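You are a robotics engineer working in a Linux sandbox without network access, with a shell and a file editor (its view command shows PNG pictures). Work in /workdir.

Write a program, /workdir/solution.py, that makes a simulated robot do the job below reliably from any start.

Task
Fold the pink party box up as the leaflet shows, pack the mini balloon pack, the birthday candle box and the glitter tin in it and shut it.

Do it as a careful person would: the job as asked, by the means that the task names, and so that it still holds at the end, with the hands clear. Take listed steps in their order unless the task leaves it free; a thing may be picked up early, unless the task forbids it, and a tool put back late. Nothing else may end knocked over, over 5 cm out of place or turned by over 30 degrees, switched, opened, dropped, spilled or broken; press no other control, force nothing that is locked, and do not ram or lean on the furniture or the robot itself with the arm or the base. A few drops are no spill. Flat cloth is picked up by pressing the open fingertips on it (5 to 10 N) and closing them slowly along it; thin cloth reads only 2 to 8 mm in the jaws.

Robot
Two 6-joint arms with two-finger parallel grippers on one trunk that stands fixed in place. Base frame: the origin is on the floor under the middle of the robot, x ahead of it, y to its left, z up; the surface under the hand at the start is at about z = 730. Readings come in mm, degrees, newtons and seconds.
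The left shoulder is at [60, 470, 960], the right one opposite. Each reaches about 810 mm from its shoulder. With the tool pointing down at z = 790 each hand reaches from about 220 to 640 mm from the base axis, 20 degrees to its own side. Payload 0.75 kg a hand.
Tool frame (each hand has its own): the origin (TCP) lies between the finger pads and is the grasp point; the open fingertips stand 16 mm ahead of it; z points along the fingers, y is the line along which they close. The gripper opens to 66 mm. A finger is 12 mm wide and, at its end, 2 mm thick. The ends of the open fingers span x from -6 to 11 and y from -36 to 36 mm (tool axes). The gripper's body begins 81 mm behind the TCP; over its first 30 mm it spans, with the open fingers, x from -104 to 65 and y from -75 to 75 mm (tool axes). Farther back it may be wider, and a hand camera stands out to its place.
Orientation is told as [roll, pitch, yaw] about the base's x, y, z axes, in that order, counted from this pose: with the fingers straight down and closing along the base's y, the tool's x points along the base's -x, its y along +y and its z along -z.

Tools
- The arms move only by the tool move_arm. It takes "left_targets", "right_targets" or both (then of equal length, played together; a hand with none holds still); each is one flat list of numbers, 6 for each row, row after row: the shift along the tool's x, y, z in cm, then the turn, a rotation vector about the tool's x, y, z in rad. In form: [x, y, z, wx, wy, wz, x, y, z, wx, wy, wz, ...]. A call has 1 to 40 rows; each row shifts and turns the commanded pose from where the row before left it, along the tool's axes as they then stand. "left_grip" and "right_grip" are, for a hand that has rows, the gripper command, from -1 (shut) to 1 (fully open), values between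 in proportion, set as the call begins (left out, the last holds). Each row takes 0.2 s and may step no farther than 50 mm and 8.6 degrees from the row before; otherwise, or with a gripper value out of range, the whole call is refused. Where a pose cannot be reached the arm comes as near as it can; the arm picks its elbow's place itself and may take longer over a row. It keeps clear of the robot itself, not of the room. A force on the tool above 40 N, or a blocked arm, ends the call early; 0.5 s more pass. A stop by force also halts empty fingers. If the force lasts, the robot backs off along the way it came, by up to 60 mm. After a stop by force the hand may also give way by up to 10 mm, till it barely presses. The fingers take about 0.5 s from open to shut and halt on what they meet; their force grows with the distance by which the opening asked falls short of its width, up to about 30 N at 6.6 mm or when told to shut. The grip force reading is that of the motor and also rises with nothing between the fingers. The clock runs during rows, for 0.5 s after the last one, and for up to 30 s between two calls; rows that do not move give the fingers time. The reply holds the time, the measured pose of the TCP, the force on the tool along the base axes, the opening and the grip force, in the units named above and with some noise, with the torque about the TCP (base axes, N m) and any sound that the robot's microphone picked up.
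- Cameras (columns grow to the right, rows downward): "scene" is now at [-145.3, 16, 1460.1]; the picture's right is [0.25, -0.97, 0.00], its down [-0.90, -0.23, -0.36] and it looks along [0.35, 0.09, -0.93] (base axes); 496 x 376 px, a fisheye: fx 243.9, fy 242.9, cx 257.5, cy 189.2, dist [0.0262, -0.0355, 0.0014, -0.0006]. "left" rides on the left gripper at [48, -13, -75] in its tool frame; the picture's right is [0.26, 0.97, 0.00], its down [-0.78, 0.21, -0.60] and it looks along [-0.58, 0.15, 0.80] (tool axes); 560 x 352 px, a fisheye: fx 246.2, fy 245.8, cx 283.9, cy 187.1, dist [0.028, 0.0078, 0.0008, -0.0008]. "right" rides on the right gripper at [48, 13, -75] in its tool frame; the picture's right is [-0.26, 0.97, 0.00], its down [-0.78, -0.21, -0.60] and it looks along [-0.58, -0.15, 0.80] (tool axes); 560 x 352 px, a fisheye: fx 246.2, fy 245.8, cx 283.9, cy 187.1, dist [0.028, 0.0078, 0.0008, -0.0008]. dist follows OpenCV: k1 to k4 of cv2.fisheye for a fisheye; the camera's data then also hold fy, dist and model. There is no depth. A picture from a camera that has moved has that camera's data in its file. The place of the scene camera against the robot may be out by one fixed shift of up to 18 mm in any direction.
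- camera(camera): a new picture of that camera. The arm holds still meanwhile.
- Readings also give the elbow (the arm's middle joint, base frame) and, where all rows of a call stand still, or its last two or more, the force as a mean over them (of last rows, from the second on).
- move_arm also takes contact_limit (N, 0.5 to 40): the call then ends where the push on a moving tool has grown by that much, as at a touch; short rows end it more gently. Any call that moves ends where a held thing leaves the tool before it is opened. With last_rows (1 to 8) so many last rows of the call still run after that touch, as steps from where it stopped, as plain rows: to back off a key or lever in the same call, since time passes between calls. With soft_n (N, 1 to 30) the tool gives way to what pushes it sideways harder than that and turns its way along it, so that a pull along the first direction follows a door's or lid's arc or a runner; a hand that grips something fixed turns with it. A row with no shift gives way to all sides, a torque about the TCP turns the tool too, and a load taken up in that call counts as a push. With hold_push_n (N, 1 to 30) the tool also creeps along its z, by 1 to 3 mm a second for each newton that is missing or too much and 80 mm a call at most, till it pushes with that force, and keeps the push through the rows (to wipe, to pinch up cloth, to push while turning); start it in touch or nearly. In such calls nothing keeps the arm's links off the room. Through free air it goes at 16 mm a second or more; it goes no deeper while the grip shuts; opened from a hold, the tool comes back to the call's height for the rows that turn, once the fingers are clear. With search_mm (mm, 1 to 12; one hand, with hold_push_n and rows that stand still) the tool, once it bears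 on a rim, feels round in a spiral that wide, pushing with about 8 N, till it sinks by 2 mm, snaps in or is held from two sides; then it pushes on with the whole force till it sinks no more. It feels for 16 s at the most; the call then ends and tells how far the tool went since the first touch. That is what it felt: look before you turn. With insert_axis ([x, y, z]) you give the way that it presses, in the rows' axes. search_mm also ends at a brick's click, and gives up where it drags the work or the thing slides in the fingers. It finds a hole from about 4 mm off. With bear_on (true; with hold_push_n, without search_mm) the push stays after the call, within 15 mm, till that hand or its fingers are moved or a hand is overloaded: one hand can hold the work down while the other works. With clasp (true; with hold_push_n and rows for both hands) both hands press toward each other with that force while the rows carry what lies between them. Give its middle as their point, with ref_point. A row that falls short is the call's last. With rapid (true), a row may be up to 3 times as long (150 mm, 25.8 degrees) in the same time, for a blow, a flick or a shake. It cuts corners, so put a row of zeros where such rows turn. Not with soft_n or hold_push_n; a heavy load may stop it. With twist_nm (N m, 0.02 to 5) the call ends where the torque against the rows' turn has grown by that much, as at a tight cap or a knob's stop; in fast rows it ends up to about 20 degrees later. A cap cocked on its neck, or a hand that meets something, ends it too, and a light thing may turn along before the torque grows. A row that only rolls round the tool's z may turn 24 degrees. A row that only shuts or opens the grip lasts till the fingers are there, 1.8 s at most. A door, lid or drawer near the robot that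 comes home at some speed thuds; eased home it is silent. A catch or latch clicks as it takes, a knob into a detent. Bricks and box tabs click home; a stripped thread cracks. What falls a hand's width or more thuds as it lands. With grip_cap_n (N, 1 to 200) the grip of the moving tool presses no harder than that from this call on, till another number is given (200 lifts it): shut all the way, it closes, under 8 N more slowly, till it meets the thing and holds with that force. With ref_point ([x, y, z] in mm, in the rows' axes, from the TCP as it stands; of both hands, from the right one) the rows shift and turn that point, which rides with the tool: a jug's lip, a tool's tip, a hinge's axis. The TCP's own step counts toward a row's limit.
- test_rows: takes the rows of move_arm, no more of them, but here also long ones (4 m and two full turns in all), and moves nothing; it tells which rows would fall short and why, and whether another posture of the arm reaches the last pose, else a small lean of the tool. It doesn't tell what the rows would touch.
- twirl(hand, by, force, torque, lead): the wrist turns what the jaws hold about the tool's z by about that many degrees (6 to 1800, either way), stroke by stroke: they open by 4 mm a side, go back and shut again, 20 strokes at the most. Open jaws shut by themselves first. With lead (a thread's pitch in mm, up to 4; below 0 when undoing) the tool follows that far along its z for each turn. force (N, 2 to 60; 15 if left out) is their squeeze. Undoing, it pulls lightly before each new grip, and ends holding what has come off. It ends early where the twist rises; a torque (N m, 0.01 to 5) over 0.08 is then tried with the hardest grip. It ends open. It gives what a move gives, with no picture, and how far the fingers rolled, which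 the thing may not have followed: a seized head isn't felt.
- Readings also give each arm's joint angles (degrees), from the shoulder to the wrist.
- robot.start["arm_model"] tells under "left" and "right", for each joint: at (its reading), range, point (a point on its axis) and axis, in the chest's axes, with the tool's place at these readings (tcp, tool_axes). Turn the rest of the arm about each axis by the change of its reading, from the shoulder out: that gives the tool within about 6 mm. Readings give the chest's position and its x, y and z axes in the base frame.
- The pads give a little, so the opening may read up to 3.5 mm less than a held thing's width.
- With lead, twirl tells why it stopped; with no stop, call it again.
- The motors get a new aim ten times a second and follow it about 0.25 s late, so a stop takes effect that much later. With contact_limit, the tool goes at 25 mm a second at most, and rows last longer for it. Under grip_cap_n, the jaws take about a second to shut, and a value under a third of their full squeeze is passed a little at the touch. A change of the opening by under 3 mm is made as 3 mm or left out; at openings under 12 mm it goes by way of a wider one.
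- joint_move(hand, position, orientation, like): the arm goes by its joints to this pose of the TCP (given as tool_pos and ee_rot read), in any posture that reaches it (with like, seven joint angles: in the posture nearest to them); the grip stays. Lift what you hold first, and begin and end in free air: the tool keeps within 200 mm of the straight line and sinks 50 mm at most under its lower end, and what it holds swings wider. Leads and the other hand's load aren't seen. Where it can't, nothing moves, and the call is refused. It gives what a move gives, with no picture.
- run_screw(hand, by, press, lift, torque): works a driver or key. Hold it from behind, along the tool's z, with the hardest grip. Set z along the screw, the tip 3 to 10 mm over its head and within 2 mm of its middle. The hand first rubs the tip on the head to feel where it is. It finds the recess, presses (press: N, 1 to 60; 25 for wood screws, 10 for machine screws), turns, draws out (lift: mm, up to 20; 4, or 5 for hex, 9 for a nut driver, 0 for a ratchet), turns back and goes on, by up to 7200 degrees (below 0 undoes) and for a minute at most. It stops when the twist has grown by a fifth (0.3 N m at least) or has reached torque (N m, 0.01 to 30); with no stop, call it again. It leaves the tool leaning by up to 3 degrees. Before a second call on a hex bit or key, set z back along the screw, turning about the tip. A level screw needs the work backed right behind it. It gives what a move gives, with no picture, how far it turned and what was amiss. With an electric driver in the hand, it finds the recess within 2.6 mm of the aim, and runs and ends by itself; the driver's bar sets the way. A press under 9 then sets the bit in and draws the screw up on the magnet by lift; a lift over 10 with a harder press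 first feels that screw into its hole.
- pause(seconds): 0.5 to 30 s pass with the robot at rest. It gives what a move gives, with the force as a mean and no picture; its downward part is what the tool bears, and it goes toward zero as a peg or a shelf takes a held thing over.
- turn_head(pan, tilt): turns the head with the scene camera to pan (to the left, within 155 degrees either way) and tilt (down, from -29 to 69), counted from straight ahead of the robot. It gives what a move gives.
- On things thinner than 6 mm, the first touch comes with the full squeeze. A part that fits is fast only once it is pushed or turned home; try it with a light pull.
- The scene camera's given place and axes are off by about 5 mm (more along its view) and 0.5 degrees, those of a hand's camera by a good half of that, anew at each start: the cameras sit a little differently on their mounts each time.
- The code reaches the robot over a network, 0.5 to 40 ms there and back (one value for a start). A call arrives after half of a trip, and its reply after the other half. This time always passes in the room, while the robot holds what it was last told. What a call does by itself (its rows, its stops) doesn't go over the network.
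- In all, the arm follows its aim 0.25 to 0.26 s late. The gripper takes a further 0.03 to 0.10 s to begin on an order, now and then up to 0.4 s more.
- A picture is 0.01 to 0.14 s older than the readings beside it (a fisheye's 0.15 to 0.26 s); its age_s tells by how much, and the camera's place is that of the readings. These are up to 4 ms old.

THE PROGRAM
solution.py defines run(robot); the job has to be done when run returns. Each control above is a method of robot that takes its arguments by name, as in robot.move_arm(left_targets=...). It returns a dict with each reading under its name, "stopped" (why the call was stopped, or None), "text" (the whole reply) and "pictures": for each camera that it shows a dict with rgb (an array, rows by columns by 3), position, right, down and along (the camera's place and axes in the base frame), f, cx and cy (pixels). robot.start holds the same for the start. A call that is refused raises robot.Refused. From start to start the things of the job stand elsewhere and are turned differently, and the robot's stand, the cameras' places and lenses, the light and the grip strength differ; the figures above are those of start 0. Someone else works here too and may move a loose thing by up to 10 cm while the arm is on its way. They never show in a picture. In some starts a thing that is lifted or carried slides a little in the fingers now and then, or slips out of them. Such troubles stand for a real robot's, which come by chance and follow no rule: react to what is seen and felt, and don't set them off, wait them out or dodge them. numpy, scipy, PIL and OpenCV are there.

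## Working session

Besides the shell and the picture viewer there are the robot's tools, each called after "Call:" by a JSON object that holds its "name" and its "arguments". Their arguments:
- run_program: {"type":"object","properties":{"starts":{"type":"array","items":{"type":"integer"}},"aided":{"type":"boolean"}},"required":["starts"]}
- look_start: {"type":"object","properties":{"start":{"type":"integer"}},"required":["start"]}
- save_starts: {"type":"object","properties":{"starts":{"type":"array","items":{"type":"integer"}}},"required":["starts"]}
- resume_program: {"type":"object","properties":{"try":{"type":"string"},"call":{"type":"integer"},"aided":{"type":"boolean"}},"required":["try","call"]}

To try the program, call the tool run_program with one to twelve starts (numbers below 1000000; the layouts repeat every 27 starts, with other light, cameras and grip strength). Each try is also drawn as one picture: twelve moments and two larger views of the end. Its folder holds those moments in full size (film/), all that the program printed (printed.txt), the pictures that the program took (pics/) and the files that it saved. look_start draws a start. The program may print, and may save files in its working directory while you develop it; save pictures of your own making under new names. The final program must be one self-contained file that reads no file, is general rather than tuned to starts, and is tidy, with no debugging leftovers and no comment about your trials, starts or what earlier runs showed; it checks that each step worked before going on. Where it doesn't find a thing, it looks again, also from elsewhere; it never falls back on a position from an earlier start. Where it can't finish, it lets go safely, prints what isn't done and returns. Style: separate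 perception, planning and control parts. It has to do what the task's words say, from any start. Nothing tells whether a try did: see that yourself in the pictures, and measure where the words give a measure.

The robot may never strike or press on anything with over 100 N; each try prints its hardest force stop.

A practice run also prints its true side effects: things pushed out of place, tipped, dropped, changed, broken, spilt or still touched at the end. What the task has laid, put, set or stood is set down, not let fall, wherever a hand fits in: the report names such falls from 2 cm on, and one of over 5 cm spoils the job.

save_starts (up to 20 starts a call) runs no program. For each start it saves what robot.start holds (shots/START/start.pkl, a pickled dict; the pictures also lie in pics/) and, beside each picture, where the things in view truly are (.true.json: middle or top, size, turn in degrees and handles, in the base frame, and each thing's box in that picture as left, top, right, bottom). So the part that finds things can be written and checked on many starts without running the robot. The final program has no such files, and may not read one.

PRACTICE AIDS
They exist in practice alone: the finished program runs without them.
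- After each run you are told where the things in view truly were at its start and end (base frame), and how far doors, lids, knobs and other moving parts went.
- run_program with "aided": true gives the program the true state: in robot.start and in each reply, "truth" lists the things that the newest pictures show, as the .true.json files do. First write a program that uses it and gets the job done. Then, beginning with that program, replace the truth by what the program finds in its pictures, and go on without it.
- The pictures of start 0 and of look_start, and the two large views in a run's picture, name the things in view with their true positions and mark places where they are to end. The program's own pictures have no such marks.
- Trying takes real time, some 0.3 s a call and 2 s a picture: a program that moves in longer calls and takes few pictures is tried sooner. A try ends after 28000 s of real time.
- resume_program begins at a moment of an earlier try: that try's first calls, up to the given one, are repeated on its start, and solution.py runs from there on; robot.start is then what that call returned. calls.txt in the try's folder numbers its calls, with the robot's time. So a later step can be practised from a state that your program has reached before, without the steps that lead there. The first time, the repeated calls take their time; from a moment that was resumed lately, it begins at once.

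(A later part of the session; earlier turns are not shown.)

```bash
cd /workdir && cat src/geom.py src/box.py src/plan.py
```

```text
import numpy as np
import cv2
from scipy.ndimage import map_coordinates
from scipy.optimize import least_squares
from scipy.spatial import cKDTree
from scipy.spatial.transform import Rotation

# ---------------------------------------------------------------------------
# Geometry. Lengths are in mm, angles in degrees, poses are 4 x 4 matrices.
# ---------------------------------------------------------------------------

X, Y, Z = np.eye(3)
FINGERS_DOWN = np.diag([-1.0, 1.0, -1.0])


class Trouble(Exception):
    """A step did not work out."""


def unit(v):
    v = np.asarray(v, float)
    return v / (np.linalg.norm(v, axis=-1, keepdims=True) + 1e-12)


def turn(axis, angle):
    x, y, z = unit(axis)
    k = np.array([[0, -z, y], [z, 0, -x], [-y, x, 0]])
    a = np.radians(angle)
    return np.eye(3) + np.sin(a) * k + (1 - np.cos(a)) * k @ k


def from_rotvec(v):
    return turn(v, np.linalg.norm(v))


def to_rotvec(r):
    return np.degrees(cv2.Rodrigues(np.ascontiguousarray(r))[0].ravel())


def pose(position=(0, 0, 0), rotation=None):
    t = np.eye(4)
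    t[:3, 3] = position
    if rotation is not None:
        t[:3, :3] = rotation
    return t


def inverse(t):
    return pose(-t[:3, :3].T @ t[:3, 3], t[:3, :3].T)


def apply(t, points):
    return np.asarray(points, float) @ t[:3, :3].T + t[:3, 3]


def hinge(point, axis, angle):
    r = turn(axis, angle)
    return pose(np.asarray(point, float) - r @ point, r)


def raised(hand, height):
    return pose(height * Z) @ hand


def backed(hand, distance):
    return hand @ pose(-distance * Z)


def blend(a, b, f):
    r = a[:3, :3] @ from_rotvec(f * to_rotvec(a[:3, :3].T @ b[:3, :3]))
    return pose(a[:3, 3] + f * (b[:3, 3] - a[:3, 3]), r)


def gap_between(a, b):
    """Distance and angle between two poses."""
    return (np.linalg.norm(a[:3, 3] - b[:3, 3]),
            np.linalg.norm(to_rotvec(a[:3, :3].T @ b[:3, :3])))


def from_rpy(rpy):
    return Rotation.from_euler("xyz", rpy, degrees=True).as_matrix() @ FINGERS_DOWN


def to_rpy(r):
    return Rotation.from_matrix(r @ FINGERS_DOWN).as_euler("xyz", degrees=True)


def heading(t):
    return np.degrees(np.arctan2(t[1, 0], t[0, 0]))


def wrap(angle, period=360.0):
    return (angle + period / 2) % period - period / 2
from geom import *

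# ---------------------------------------------------------------------------
# The box. Its frame lies on the table under the middle of the floor, with x
# towards the lid. Outlines and creases are those of the flat blank.
# ---------------------------------------------------------------------------

TABLE = 730.0
CARD = 3.0
LEFT, RIGHT = 1, -1
SIDE_NAME = {LEFT: "left", RIGHT: "right"}


class Panel:
    """A piece of card. `crease` is a point of its crease, `out` points from there across the panel."""

    def __init__(self, parent, crease, out, outline):
        self.parent = parent
        self.crease = np.array([*crease, CARD / 2])
        self.out = np.array([*out, 0.0])
        self.axis = np.cross(self.out, Z)
        self.outline = np.array(outline, float)
        self.length = ((self.outline - self.crease[:2]) @ self.out[:2]).max()
        low, high = self.outline.min(0), self.outline.max(0)
        xs, ys = (np.linspace(a, b, int((b - a) / 6) + 2) for a, b in zip(low, high))
        grid = np.array([(x, y, CARD / 2) for x in xs for y in ys])
        self.grid = grid[self.covers(grid, -1.5)]

    def covers(self, points, margin=0.0):
        """Which points of the flat blank's plane lie on this panel."""
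        contour = self.outline.astype(np.float32)
        return np.array([cv2.pointPolygonTest(contour, (float(x), float(y)), True) > margin for x, y in points[:, :2]])


def both_halves(half):
    return half + [(x, -y) for x, y in reversed(half) if y]


def cut_panels():
    panels = {
        "floor": Panel(None, (0, 0), (1, 0), both_halves([(-51.5, 83.3), (51.5, 83.3)])),
        "front wall": Panel("floor", (-51.5, 0), (-1, 0), both_halves(
            [(-98, 0), (-101, 7), (-107.3, 10), (-107.3, 80), (-51.5, 80)])),
        "back wall": Panel("floor", (51.5, 0), (1, 0), both_halves([(51.5, 80), (106.4, 80)])),
        "lid": Panel("back wall", (106.4, 0), (1, 0), both_halves([(106.4, 72), (206.2, 72)])),
        "tuck flap": Panel("lid", (206.2, 0), (1, 0), both_halves(
            [(206.2, 67.7), (235, 67.7), (243, 66), (249.4, 61.8), (253.7, 55.3), (255.2, 47.7)])),
    }
    ear = [(54.5, 80), (54.5, 127.7), (89.5, 127.7), (104.5, 100), (104.5, 80)]
    for m, side in SIDE_NAME.items():
        for name, parent, y, outline in (
                ("front ear", "front wall", 80, [(-x, y) for x, y in ear]),
                ("back ear", "back wall", 80, ear),
                ("outer wall", "floor", 83.3, [(-53, 83.3), (-53, 138.3), (53, 138.3), (53, 83.3)]),
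                ("wall top", side + " outer wall", 138.3, [(-49.3, 138.3), (-49.3, 145), (49.3, 145), (49.3, 138.3)]),
                ("inner wall", side + " wall top", 145, [(-49.3, 145), (-46.3, 197), (46.3, 197), (49.3, 145)]),
                ("lid wing", "lid", 72, [(107.5, 72), (112.5, 85), (122.7, 98.5), (135, 108.2), (152, 118.3), (184, 118.3), (199, 72)])):
            panels[f"{side} {name}"] = Panel(parent, (0, m * y), (0, m), [(x, m * y) for x, y in outline])
        panels[side + " wall top"].length += panels[side + " inner wall"].length
    return panels


PANELS = cut_panels()


class Box:
    """Where the box stands and how far each crease is folded."""

    def __init__(self, x, y, yaw, angles=None, tilt=np.eye(4)):
        self.place = np.array([x, y, yaw], float)
        self.tilt = tilt
        self.angles = {name: 0.0 for name in PANELS if name != "floor"}
        self.angles.update(angles or {})

    @property
    def frame(self):
        return pose([*self.place[:2], TABLE], turn(Z, self.place[2])) @ self.tilt

    def folded(self, changes):
        return Box(*self.place, {**self.angles, **changes}, self.tilt)

    def frames(self):
        """For each panel, the pose that takes points of the flat blank to the room."""
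        frames = {"floor": self.frame}
        for name, angle in self.angles.items():
            panel = PANELS[name]
            frames[name] = frames[panel.parent] @ hinge(panel.crease, panel.axis, angle)
        return frames


# The goods in the order of packing: length, width and height.
GOODS = {"balloon pack": (72.0, 56.0, 16.0), "candle box": (68.0, 40.0, 16.0), "glitter tin": (44.0, 44.0, 17.0)}
from room import *

# ---------------------------------------------------------------------------
# Planning: hand poses for the moves that fold the box
# ---------------------------------------------------------------------------


PARKING = {"left": (330, 400, 1010), "right": (330, -150, 1000)}


def hand_pose(point, pointing, camera):
    """The fingers point along `pointing`; the small camera is on the side of `camera`."""
    z = unit(pointing)
    y = unit(np.cross(z, camera))
    return pose(point, np.column_stack([np.cross(y, z), y, z]))


def slant(side, outward, ahead=0.0):
    """Downward; the wrist stands out to one side of the box and towards its lid by these angles."""
    return -unit([np.tan(np.radians(ahead)), side * np.tan(np.radians(outward)), 1])


def pitched(x, angle, height=0.0):
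    """The blank raised, with its lid end turned up about the line across it at x."""
    return pose(height * Z) @ hinge([x, 0, 0], Y, -angle)


def drag_stance(box):
    """Both fingertips on the blank's floor, at the end of it where the hand has more room."""
    return max((box.frame @ hand_pose([x, 0, CARD + 1], -Z, -X) for x in (35, -30)),
               key=lambda hand: min(40, room_left(apply(hand, PALM))))


def lever_stance(box):
    """One fingertip inside the front wall's crease, the other beyond its edge: the pose, the first one's inset, the span."""
    panel, angle = PANELS["front wall"], np.radians(box.angles["front wall"])
    reach, height = panel.length * np.cos(angle), panel.length * np.sin(angle)
    inset = max(min(9, 0.55 * (65.3 - reach)), min(16, 60 - reach))
    pivot = panel.crease - panel.out * inset + panel.axis * 30 + CARD / 2 * Z
    hand = box.frame @ pose(pivot, turn(panel.axis, -2.65)) @ hand_pose(panel.out * 65.3 / 2, -Z, Y)
    return hand, inset, inset + reach - 0.09 * height


def wall_grip(box, angle):
    """The front wall pinched from its edge, as it stands at that angle."""
    return box.folded({"front wall": angle}).frames()["front wall"] @ hand_pose([-72.5, 30, CARD / 2], X, Y)


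def flap_grip(box, side, y):
    """A flat side flap pinched from its end, with the fingertips that far from the box's middle."""
    return box.frames()[SIDE_NAME[side] + " outer wall"] @ hand_pose([-5, side * y, CARD / 2], -side * Y, -X)


def back_grip(box):
    """The back wall pinched from its left upper corner."""
    return box.frames()["back wall"] @ hand_pose([96.5, 71, CARD / 2], turn(Z, -41) @ -Y, X)


def hold_down(box, side):
    """Both fingertips on a flat outer wall."""
    return box.frame @ hand_pose([0, side * 118, CARD + 1], slant(side, 22), side * Y)


# The hand's slant (outward, ahead) and its turn about itself at the start, the middle and the end of an ear's way.
EAR_STANCE = {
    (LEFT, "back"): ((39, 41, 41), (5, -13, -20), (113, 158, 142)),
    (LEFT, "front"): ((32, 26, 26), (1, 2, 4), (82, 56, 50)),
    (RIGHT, "back"): ((29, 31, 30), (-1, -15, -20), (104, 133, 135)),
    (RIGHT, "front"): ((17, 18, 32), (-7, -9, 8), (76, 38, 26)),
}
EAR_GAP = {"back": 36.0, "front": 26.0}


def ear_push(box, side, end, angle, away=0.0):
    """The ear stands between the fingers, and the outer one's tip pushes it near its lower edge."""
    name, sign = f"{SIDE_NAME[side]} {end} ear", 1 if end == "back" else -1
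    outward, ahead, spin = (np.interp(angle, [0, 72, 144], knots) for knots in EAR_STANCE[side, end])
    wall = np.interp(angle, [0, 100], [box.angles[end + " wall"], 90])
    axes, ear = box.frame[:3, :3], box.folded({name: angle, end + " wall": wall}).frames()[name]
    reach = np.interp(angle, [0, 80, 144], [37, 31, 38])
    tip = hand_pose(apply(ear, [sign * 65.5, side * (80 + reach), 0]),
                    axes @ slant(side, outward, ahead), axes @ turn(Z, side * spin) @ X)
    finger = np.array([1, sign * side, 1])
    depth = apply(inverse(ear) @ tip, FINGER[FINGER[:, 2] == 0] * finger)[:, 2].max()
    return pose(-(depth + away) * ear[:3, 2]) @ tip @ pose([0, -finger[1] * EAR_GAP[end] / 2, 0])


def side_wall(box, side, outer, top, inner):
    """The inner wall's frame with the three creases of that side at these angles."""
    name = SIDE_NAME[side]
    angles = {name + " outer wall": outer, name + " wall top": top, name + " inner wall": inner}
    return box.folded(angles).frames()[name + " inner wall"]


def side_grip(box, side, outer, top):
    """The inner wall pinched from its edge."""
    return side_wall(box, side, outer, top, 0) @ hand_pose([-14, side * 177, CARD / 2], -side * Y, X)


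def roll_push(box, side, angles, reach, gap, lean=0.0, away=0.0):
    """Open jaws; the finger that is nearer to the box bears with its tip on the inner wall, that far from its crease."""
    hand = hand_pose((0, 0, 0), box.frame[:3, :3] @ slant(side, lean), box.frame[:3, 0])
    across = hand[:3, 1] * np.sign(hand[:3, 1] @ box.frame[:3, 1] * side)
    tip = apply(side_wall(box, side, *angles), [-14, side * (145 + reach), -1 - away])
    return pose(tip + across * gap / 2) @ hand


def flap_watch(box, side):
    """The hand stands over a side flap that is to be rolled."""
    return box.frame @ hand_pose([-14, side * 150, 130], -Z, X)


def wall_squeeze(box, side, height, gap, lean):
    """The jaws astride a side wall, the outer fingertip against it at that height."""
    hand = hand_pose((0, 0, 0), box.frame[:3, :3] @ slant(side, lean), box.frame[:3, 0])
    across = hand[:3, 1] * np.sign(hand[:3, 1] @ box.frame[:3, 1] * side)
    return pose(apply(box.frame, [-14, side * 84.8, height]) - across * gap / 2) @ hand


def ridge_hold(box, side, lean=18):
    """Both fingertips on top of a finished side wall."""
    return box.frame @ hand_pose([-10, side * 80, 60], slant(side, lean), side * Y)


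def ear_draw(box, side, front, back):
    """The fingers lie across the top edges of both ears, with the walls at these angles: the hand's pose and gap."""
    name = SIDE_NAME[side]
    frames = box.folded({"front wall": front, "back wall": back}).frames()
    a, b = (apply(frames[f"{name} {end} ear"], [sign * 95.5, side * 116.6, CARD / 2])
            for end, sign in (("front", -1), ("back", 1)))
    hand = hand_pose((a + b) / 2, box.frame[:3, :3] @ slant(side, 48), side * box.frame[:3, 1])
    return hand @ pose([-8, 0, 9]), np.linalg.norm(a - b) - 8


def wall_pinch(box, side):
    """A finished side wall between the jaws."""
    return box.frame @ hand_pose([-24, side * 80, 30], -Z, X)


def goods_grip(frame, pitch):
    """A thing taken by its long sides. Its frame lies under its middle, with x along its length."""
    return frame @ hand_pose([-1, 0, 5.5], slant(LEFT, 0, -pitch), X)


def lid_flap(name, side):
    """For a flap of the lid: the way along its crease to the end where the hand is, and a point on that crease."""
    if name == "tuck flap":
        return side * Y, PANELS[name].crease + side * 48 * Y
    return X, PANELS[name].crease + 174 * X


def corner_grip(box, name, side, angle, slope=30, camera=1):
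    """A flap of the lid pinched from its corner."""
    along, point = lid_flap(name, side)
    out, a = PANELS[name].out, np.radians(slope)
    grip = hand_pose(point + 28 * out, -along * np.cos(a) - out * np.sin(a), camera * out)
    return box.folded({name: angle}).frames()[name] @ grip


def crimp_grip(box, name, side, angle, gap, slope=62, camera=1):
    """The jaws astride a crease of the lid: one finger behind the lid, the other with its tip on the flap."""
    along, point = lid_flap(name, side)
    out, a, frames = PANELS[name].out, np.radians(slope), box.folded({name: angle}).frames()
    tip = apply(inverse(frames["lid"]) @ frames[name], point - 20 * along + 34 * out - 3.5 * Z)
    return frames["lid"] @ hand_pose(tip - gap / 2 * Z, -along * np.cos(a) - out * np.sin(a), -camera * along)


TUCKED = 121.0


def lid_span(box, lid, tuck):
    """Where one fingertip bears on the lid and the other on the tuck flap."""
    frames = box.folded({"lid": lid, "tuck flap": tuck}).frames()
    return apply(frames["lid"], [170, 22, -0.5]), apply(frames["tuck flap"], [232, 22, -0.5])


def lid_hand(box, lid, tuck, gap, finger):
    """The jaws astride the tuck flap's crease, with the back finger (1) on the lid or the front one (-1) on the flap."""
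    level = unit(np.subtract(*lid_span(box, np.clip(lid, 20, 58), TUCKED)))
    left, tip = box.frame[:3, 1], lid_span(box, lid, tuck)[finger < 0]
    return hand_pose(tip - finger * level * gap / 2, turn(level, -8) @ np.cross(left, level), -left)


def viewpoint(target, bearing, tilt, spin, distance):
    """The hand's camera is that far from the target; the fingers lean by `tilt` and point towards `bearing`."""
    axes = turn(turn(Z, bearing) @ -Y, tilt) @ turn(Z, spin) @ FINGERS_DOWN
    return pose(target - axes @ (distance * unit([-0.27, 0, 1]) + [45, 0, -91]), axes)


# Hand poses from which the blank's pictures tell an arm's errors apart best.
CALIBRATION_POSES = {
    "left": [viewpoint([400, 230, TABLE], *stance) for stance in (
        (-30, 20, -90, 200), (-45, 20, -120, 200), (60, 45, 135, 240), (75, 35, -120, 200),
        (-180, 35, -45, 200), (60, 50, 15, 240), (-15, 30, 45, 200), (-75, 40, 150, 200))],
    "right": [viewpoint([370, 150, TABLE], *stance) for stance in (
        (60, 40, -75, 240), (30, 25, 15, 200), (120, 55, -30, 280), (120, 45, 45, 240),
        (30, 25, -180, 200), (105, 35, -165, 200), (75, 40, 105, 240), (75, 55, -90, 240))],
}
SURVEY_STANCE = {"left": (-50, 25, 50, 330), "right": (60, 25, -60, 330)}
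SEARCH_POSES = [viewpoint([x, y, TABLE], 45, 10, 0, 300) for x, y in ((310, -130), (450, -180), (450, -30), (330, 60))]


def plan_grasp(arm, name, frame, spot):
    """The hand's poses for taking a thing and for setting it down, with the arm as little stretched as may be."""
    choices = []
    for pitch in (18, 22, 26, 30, 34):
        place = goods_grip(spot, pitch)
        end = arm.joints_for(place)
        for spin in np.arange(0, 360, 20) if name == "glitter tin" else (0, 180, -8, 8, 172, 188):
            pick = goods_grip(frame @ pose(rotation=turn(Z, spin)), pitch)
            q = arm.joints_for(pick)
            if q is None or end is None or arm.joints_for(raised(pick, 80), q) is None:
                continue
            crooked = 0 if name == "glitter tin" else abs(wrap(spin, 180))
            tight = max(0, 10 - room_left(apply(pick, PALM)))
            cost = pitch + crooked + 3 * tight + 2 * max(0, 42 - q[2]) + abs(q[5] - end[5]) / 60
            choices.append((cost, pick, place))
    if not choices:
        raise Trouble(f"the {name} is out of reach")
    return min(choices, key=lambda choice: choice[0])[1:]
```

```bash
cd /workdir && cat src/control.py src/room.py src/watch.py
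```

```text
from plan import *

# ---------------------------------------------------------------------------
# Control. A hand's pose is that of the point between the ends of its fingers.
# ---------------------------------------------------------------------------

TIP = pose([2.5, 0, 16])
OPENING = 66.0
SAG = np.array([0.15, 0.152, 0.135, 0.85, 0.85, 0.85])
DEAD_BAND = np.array([0.27, 0.0, 0.48, 0.18, 0.16, 0.38])
DEAD_BAND_BY_LOAD = np.array([0.0, 0.093, 0.0, 0.0, 0.0, 0.0])
PUSH_GAIN = 1.3
ROW_TIME = 0.2
ROW_LIMIT = (48.0, 8.4)
JOINT_STEP = 10.0


def camera_mount(side):
    m = 1 if side == "left" else -1
    axes = np.array([[0.2560 * m, 0.9667, 0], [-0.7757, 0.2054 * m, -0.5968], [-0.5769, 0.1528 * m, 0.8024]])
    return pose([48, -13 * m, -75], Rotation.from_matrix(axes.T).as_matrix())


class Head:
    """Carries the scene camera. Its errors are a shift and a turn."""

    doubt = np.array([12.0] * 3 + [0.6] * 3)
    closeness = 0.3

    def __init__(self):
        self.errors = np.zeros(6)

    def camera_at(self, told, errors=None):
        e = self.errors if errors is None else errors
        return told @ pose(e[:3], from_rotvec(e[3:]))


class Arm:
    """One arm: its calibration, its state and the rows that drive it."""

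    doubt = np.array([0.7, 0.7, 0.7, 2.0, 2.0, 3.0, 6.0, 6.0, 4.0, 3.0, 3.0, 3.0, 0.35, 0.35, 0.35])
    closeness = 1.0

    def __init__(self, start, side):
        self.side = side
        self.chain = Chain(start, side)
        self.mount = camera_mount(side)
        self.errors = np.zeros(15)
        self.joints = self.chain.home.copy()
        self.read(start)
        self.resync()

    def hand_at(self, q, errors=None):
        """True hand pose for joint readings. Errors: joint zeros, shoulder shift, camera shift and turn."""
        e = self.errors if errors is None else errors
        return pose(e[6:9]) @ self.chain.forward(q + e[:6]) @ TIP

    def camera_at(self, q, errors=None):
        e = self.errors if errors is None else errors
        mount = pose(e[9:12], from_rotvec(e[12:15])) @ pose(rotation=self.mount[:3, :3])
        return self.hand_at(q, e) @ inverse(TIP) @ pose(self.mount[:3, 3]) @ mount

    def joints_for(self, hand, seed=None):
        """Joint readings for a hand pose, next to the seed if one is given; None if out of reach."""
        tool = pose(-self.errors[6:9]) @ hand @ inverse(TIP)
        q = self.chain.posture(tool) if seed is None else self.chain.solve(tool, seed + self.errors[:6])
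        if q is None or not self.chain.within(q - self.errors[:6]):
            return None
        return q - self.errors[:6]

    @property
    def hand(self):
        return self.hand_at(self.joints)

    @property
    def goal(self):
        return self.hand_at(self.aim)

    def read(self, reply):
        s = self.side
        self.reading = pose(reply[s + "_tool_pos"], from_rpy(reply[s + "_ee_rot"]))
        rough = np.array(reply[s + "_joint angles"], float)[JOINTS]
        fine = self.chain.solve(self.reading, rough)
        self.joints = rough if fine is None or np.abs(fine - rough).max() > 1 else fine
        self.gap = reply[s + "_finger_gap"]
        self.force = np.array(reply.get(s + "_mean force", reply[s + "_contact_force"]), float)

    def resync(self):
        """The robot has set its command so that the arm stays; how exactly is not known."""
        self.command = self.chain.forward(self.joints - SAG * self.chain.load(self.joints))
        self.command_known = False
        self.aim = self.joints.copy()
        self.lead = np.zeros(6)
        self.trim = np.zeros(6)
        self.push, self.push_point = np.zeros(3), np.zeros(3)

    def command_for(self, q):
        """The commanded pose that takes the joints on to q, given their sag and their friction."""
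        self.lead = np.clip(self.lead + (q - self.aim) / 0.15, -1, 1)
        self.aim = q
        weight, load = self.chain.load(q), self.chain.load(q, -PUSH_GAIN * self.push, apply(TIP, self.push_point))
        if self.push[2] < -4:
            self.lead[1] = np.sign(weight - load)[1]
        band = DEAD_BAND + DEAD_BAND_BY_LOAD * np.abs(weight)
        return self.chain.forward(q + self.trim - SAG * load + band * self.lead)

    def row_to(self, command):
        step = inverse(self.command) @ command
        self.command = command
        return [*(step[:3, 3] / 10), *np.radians(to_rotvec(step[:3, :3]))]


class Body:
    """Both arms, moved by hand poses in the base frame."""

    def __init__(self, robot):
        self.robot = robot
        self.left, self.right = Arm(robot.start, "left"), Arm(robot.start, "right")
        self.heard = ""
        self.box = None

    def take(self, reply):
        self.left.read(reply)
        self.right.read(reply)
        self.heard += str(reply.get("heard", ""))
        return reply

    def wake(self, arm):
        """Makes the commanded pose known; the hand has to be in free air."""
        q = arm.joints
        command = arm.chain.forward(q - SAG * arm.chain.load(q))
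        self.take(self.robot.joint_move(hand=arm.side, position=command[:3, 3].tolist(),
                                        orientation=to_rpy(command[:3, :3]).tolist()))
        arm.resync()
        arm.command, arm.command_known, arm.aim = command, True, q

    def other(self, arm):
        return self.right if arm is self.left else self.left

    def play(self, arm, path, gap=None, still=0, partner=None, **options):
        """Runs through joint positions while the other hand goes to `partner`."""
        paths, other = {arm: list(path)}, self.other(arm)
        if partner is not None:
            paths[other] = [other.joints_for(blend(other.goal, partner, (i + 1) / len(path)), other.aim)
                            for i in range(len(path))]
        rows = {mover: [] for mover in paths}
        for i in range(len(path) + still):
            ends = {mover: (mover.command, mover.command_for(qs[min(i, len(qs) - 1)])) for mover, qs in paths.items()}
            parts = 1 + int(max((np.array(gap_between(*pair)) / ROW_LIMIT).max() for pair in ends.values()))
            for mover, pair in ends.items():
                rows[mover] += [mover.row_to(blend(*pair, (part + 1) / parts)) for part in range(parts)]
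        call = dict(options)
        if gap is not None:
            call[arm.side + "_grip"] = float(np.clip(2 * gap / OPENING - 1, -1, 1))
        for first in range(0, len(rows[arm]), 40):
            for mover in rows:
                call[mover.side + "_targets"] = np.ravel(rows[mover][first:first + 40]).tolist()
            reply = self.take(self.robot.move_arm(**call))
            if not reply["stopped"] and "out of reach" not in reply["text"]:
                continue
            kept = other.aim, other.push
            arm.resync()
            other.resync()
            if "left the tool" not in (reply["stopped"] or ""):
                raise Trouble((reply["stopped"] or f"the {arm.side} arm fell short").split(";")[0])
            if partner is None and kept[1].any():
                other.push = kept[1]
                self.play(other, [kept[0]])
            reached = np.abs(np.array(path) - arm.joints).max(1).argmin()
            return self.play(arm, path[reached:], gap, still, partner, **options)

    @staticmethod
    def line(arm, *poses, speed=110, spin=30):
        """Joint positions along straight lines through the poses."""
        path, here = [arm.aim], arm.goal
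        for target in poses:
            distance, angle = gap_between(here, target)
            rows = max(1, int(np.ceil(max(distance / speed, angle / spin) / ROW_TIME)))
            while True:
                part = [path[-1]]
                for row in range(1, rows + 1):
                    part.append(arm.joints_for(blend(here, target, row / rows), part[-1]))
                    if part[-1] is None:
                        raise Trouble(f"the {arm.side} arm does not reach {np.round(target[:3, 3])}")
                if np.abs(np.diff(part, axis=0)).max() < JOINT_STEP or rows > 60:
                    break
                rows += 1 + rows // 2
            path += part[1:]
            here = target
        return path[1:]

    def move(self, arm, poses, speed=110, spin=30, **options):
        self.play(arm, self.line(arm, *poses, speed=speed, spin=spin), **options)

    def swing(self, arm, target, gap=None, **options):
        """To a pose by the joints, round what stands in the way."""
        if not arm.command_known:
            self.wake(arm)
        end = arm.joints_for(target)
        if end is None:
            raise Trouble(f"the {arm.side} arm does not reach {np.round(target[:3, 3])}")
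        path = [arm.aim]
        for stop in free_way(arm, self.other(arm), self.box, end, max(arm.gap, gap or 0)):
            probe = [arm.chain.forward(q) for q in np.linspace(path[-1], stop, 11)]
            distance, angle = 10 * np.max([gap_between(a, b) for a, b in zip(probe, probe[1:])], axis=0)
            rows = int(np.ceil(max(distance / 35, angle / 6.8, np.abs(stop - path[-1]).max() / 8, 1)))
            path += list(np.linspace(path[-1], stop, rows + 1)[1:])
        arm.trim[:] = 0
        self.play(arm, path[1:], gap=gap, **options)

    def grip(self, arm, gap, still=2, **options):
        self.play(arm, [arm.aim], gap=gap, still=still, **options)

    def glide(self, arm, target, away=9 * Z, **options):
        """Comes to a pose exactly: no joint turns back on the last stretch, and the error on the way is taken up."""
        end = arm.joints_for(target, arm.aim)
        near = None if end is None else arm.joints_for(pose(away) @ target, end)
        if near is None:
            raise Trouble(f"the {arm.side} arm does not reach {np.round(target[:3, 3])}")
        step = np.where(near < end, -1, 1) * np.maximum(np.abs(near - end), 0.4)
        self.play(arm, self.line(arm, arm.hand_at(end + 2.5 * step)) + [end + 1.7 * step, end + step], **options)
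        arm.trim += np.clip(arm.aim - arm.joints, -1, 1)
        self.play(arm, [end + step / 2, end], **options)

    def press(self, arm, contact, force, point=(0, 0, 0)):
        """Comes down on a surface and bears on it."""
        self.glide(arm, contact)
        arm.push, arm.push_point = -force * Z, np.array(point, float)
        self.play(arm, [arm.aim])
        height = (apply(arm.hand, point) - apply(contact, point))[2]
        if abs(height) > 0.7:
            self.move(arm, [raised(contact, height)])

    def let_up(self, arm, poses, **options):
        """Stops pushing and moves on."""
        arm.push = np.zeros(3)
        self.move(arm, poses, **options)

    def wait(self, seconds):
        self.take(self.robot.pause(seconds=seconds))

    def arm_at(self, side):
        return self.left if side == LEFT else self.right

    def let_go(self, arm, gap=44, distance=70):
        here = arm.goal
        self.let_up(arm, [here, here, backed(here, distance)], gap=gap, grip_cap_n=200)

    def release(self, arm):
        """Takes away a hand that bears on something."""
        self.let_up(arm, [backed(arm.hand, 12), backed(arm.hand, 90)])

    def park(self, arm, **options):
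        self.swing(arm, hand_pose(PARKING[arm.side], -Z, -X), **options)
from kinematics import *
from box import *

# ---------------------------------------------------------------------------
# Planning: room for the arms
# ---------------------------------------------------------------------------


def lofted(sections, spacing):
    """Points on the skin of a body given by its cross sections (z, x from, x to, y from, y to)."""
    points = []
    for a, b in zip(sections, sections[1:]):
        for z, x0, x1, y0, y1 in np.linspace(a, b, int(abs(a[0] - b[0]) / spacing) + 2):
            xs, ys = (np.linspace(lo, hi, int((hi - lo) / spacing) + 2) for lo, hi in ((x0, x1), (y0, y1)))
            points += [(x, y, z) for x in xs for y in ys if x in (x0, x1) or y in (y0, y1)]
    return np.array(points)


FINGER = lofted([(0, -3.5, 6, 0, 2), (-20, -11, 11, 1.7, 10), (-60, -26, 22, 5, 24), (-88, -31, 25, 6, 28)], 10)
PALM = np.vstack([lofted(part, 14) for part in (
    [(-88, -24, 15, -76, 76), (-116, -24, 15, -76, 76)],
    [(-95, 15, 63, -25, 25), (-118, 15, 63, -25, 25)],
    [(-110, -40, 25, -20, 20), (-160, -40, 25, -25, 25), (-245, -32, 32, -32, 32)],
    [(-113, -105, -75, -24, 24), (-145, -120, -40, -24, 24), (-163, -100, -40, -24, 24)])])


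def hand_points(gap):
    finger = FINGER + [0, gap / 2, 0]
    return np.vstack([finger, finger * [1, -1, 1], PALM])


def arm_points(arm, q, gap):
    """Points on the hand and the forearm."""
    joints = arm.chain.links(q)[1]
    forearm = np.linspace(joints[4], joints[2], 12)[:, None] + 32 * np.vstack([np.eye(3), -np.eye(3)])
    return np.vstack([apply(arm.hand_at(q), hand_points(gap)), forearm.reshape(-1, 3)])


def box_points(box):
    return np.vstack([apply(frame, PANELS[name].grid) for name, frame in box.frames().items()])


def room_left(points):
    """How far points stay from the table, the robot's own platform, the leaflet, the goods and the shelf."""
    x, y, h = points[:, 0], points[:, 1], points[:, 2] - TABLE

    def outside(*distances):
        return np.linalg.norm(np.maximum(distances, 0), axis=0).min()
    return min(h.min(), outside(x - 177, h - 107), outside(490 + 0.3 * h - x, 350 - y, h - 230),
               outside(y - 8, h - 26), outside(560 - x, y + 330))


def free_way(arm, other, box, end, gap, margin=22.0):
    """Joint positions to pass on the way to `end`: the first of some ways that keeps clear, or else the clearest."""
    things = cKDTree(box_points(box))
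    neighbour = cKDTree(arm_points(other, other.aim, other.gap))

    def clearance(q):
        points = arm_points(arm, q, gap)
        return min(things.query(points, distance_upper_bound=60)[0].min(), room_left(points),
                   neighbour.query(points, distance_upper_bound=80)[0].min() - 15)

    def above(q, height, back):
        return arm.joints_for(raised(backed(arm.hand_at(q), back), height), q)

    wanted = min(margin, clearance(arm.aim) - 2, clearance(end) - 2)
    ways = [[end]]
    for height, back in ((60, 0), (0, 60), (60, 60), (130, 0), (130, 60), (200, 0)):
        first, last = above(arm.aim, height, back), above(end, height, back)
        ways += [[first, end], [last, end], [first, last, end]]
    best = -np.inf, [end]
    for way in ways:
        if any(q is None for q in way):
            continue
        least = np.inf
        for a, b in zip([arm.aim] + way, way):
            for q in np.linspace(a, b, int(np.abs(b - a).max() / 4) + 3)[1:]:
                least = min(least, clearance(q))
                if least < best[0]:
                    break
        if least >= wanted:
            return way
        if least > best[0]:
            best = least, way
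    if best[0] < min(wanted, -5):
        raise Trouble(f"the {arm.side} arm has no free way")
    return best[1]


def way_out(arm, other, box):
    """How near the other arm a hand comes as it backs out of the box, and the pose at which it is out."""
    things, neighbour = cKDTree(box_points(box)), cKDTree(arm_points(other, other.joints, other.gap))
    hand, q, nearest = arm.hand, arm.joints, np.inf
    for distance in range(0, 120, 10):
        q = arm.joints_for(backed(arm.hand, distance), q)
        if q is None:
            break
        hand, points = arm.hand_at(q), arm_points(arm, q, arm.gap)
        nearest = min(nearest, neighbour.query(points)[0].min())
        if things.query(points)[0].min() > 25 and hand[2, 3] > TABLE + 50:
            break
    return nearest, hand
from control import *
from sight import *

# ---------------------------------------------------------------------------
# Looking: takes the pictures and keeps track of where things are
# ---------------------------------------------------------------------------

HEAD_POSES = ((10, 54), (30, 62), (-5, 62))
TABLE_MIDDLE = (350, 200, 0)
GOODS_MIDDLE = np.array([410, -120, TABLE + 25])
GOODS_LEVELS = (TABLE, TABLE + 9)


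class Lookout(Body):

    def __init__(self, robot):
        super().__init__(robot)
        self.head = Head()
        self.box = Box(*TABLE_MIDDLE)

    def view(self, arm=None):
        """A picture from a hand's camera, or else from the scene camera."""
        name = arm.side if arm else "scene"
        if arm:
            self.wait(0.5)
        picture = self.robot.camera(camera=name)["pictures"][name]
        if arm:
            return View(picture, arm, arm.joints.copy())
        axes = np.array([picture["right"], picture["down"], picture["along"]]).T
        return View(picture, self.head, pose(picture["position"], Rotation.from_matrix(axes).as_matrix()))

    def look(self, *arms, expected=(), lifted=False):
        """Sees where the box is now. `expected` tells how far the creases that were worked on should be folded."""
        views = [self.view()] + [self.view(arm) for arm in arms]
        self.box = track(views, self.box.folded(dict(expected)), list(expected), lifted)
        if not lifted and not shows(views, self.box):
            raise Trouble("the box is not where it was")

    def find_box(self):
        """Looks all over the table for the box, if need be with the head turned. Returns the picture that shows it."""
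        for pan, tilt in HEAD_POSES:
            self.take(self.robot.turn_head(pan=pan, tilt=tilt))
            scene = self.view()
            box = search_table(scene, Box(*TABLE_MIDDLE, self.box.angles), 220, range(-72, 73, 4))
            box = fit_outline([scene], box, doubt_of(box, 10), (30, 20, 12, 8))[0]
            if shows([scene], box):
                self.box = box
                return scene
        raise Trouble("the box is not to be seen")

    def survey(self, creases):
        """Finds the box anew and looks from three sides how far these creases are folded."""
        views = [self.find_box()]
        if creases:
            target = np.clip(self.box.frame[:3, 3], (330, 80, TABLE + 30), (400, 190, TABLE + 30))
            for arm in (self.left, self.right):
                self.swing(arm, viewpoint(target, *SURVEY_STANCE[arm.side]), gap=OPENING)
                views.append(self.view(arm))
                self.park(arm)
        for _ in range(2):
            self.box = track(views, self.box, creases)

    def calibrate(self):
        """Pictures of the flat blank from many sides tell how far hands and cameras are from where they are read."""
        self.find_box()
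        self.park(self.right, gap=OPENING)
        for _ in range(3):
            before, views = self.box.place, []
            for arm in (self.left, self.right):
                for hand in CALIBRATION_POSES[arm.side]:
                    self.swing(arm, hand, gap=OPENING)
                    views.append(self.view(arm))
                self.park(arm)
            views.append(self.find_box())
            if np.abs(self.box.place - before).max() < 5:
                break
        carriers = [self.left, self.right, self.head]
        self.box = fit_outline(views, self.box, doubt_of(self.box, 30), (45, 35, 25, 15, 8, 5, 4, 3), carriers)[0]
        if sum(blur(view, self.box) > 0.8 for view in views) > 3:
            for carrier in carriers:
                carrier.errors[:] = 0
            raise Trouble("the cameras do not agree on the blank")

    def locate(self, name, views, near, reach, levels=GOODS_LEVELS):
        top = spot_goods(views, name, near, reach)
        return None if top is None else fit_goods(views, name, top, levels)

    def find(self, name):
        """The frame under one of the goods; the right hand looks from several places if the scene camera fails."""
        frame = self.locate(name, [self.view()], GOODS_MIDDLE, 260)
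        for hand in SEARCH_POSES:
            if frame is None:
                self.swing(self.right, hand, gap=OPENING)
                frame = self.locate(name, [self.view(), self.view(self.right)], GOODS_MIDDLE, 320)
        if frame is None:
            raise Trouble(f"the {name} is not to be seen")
        return frame
```

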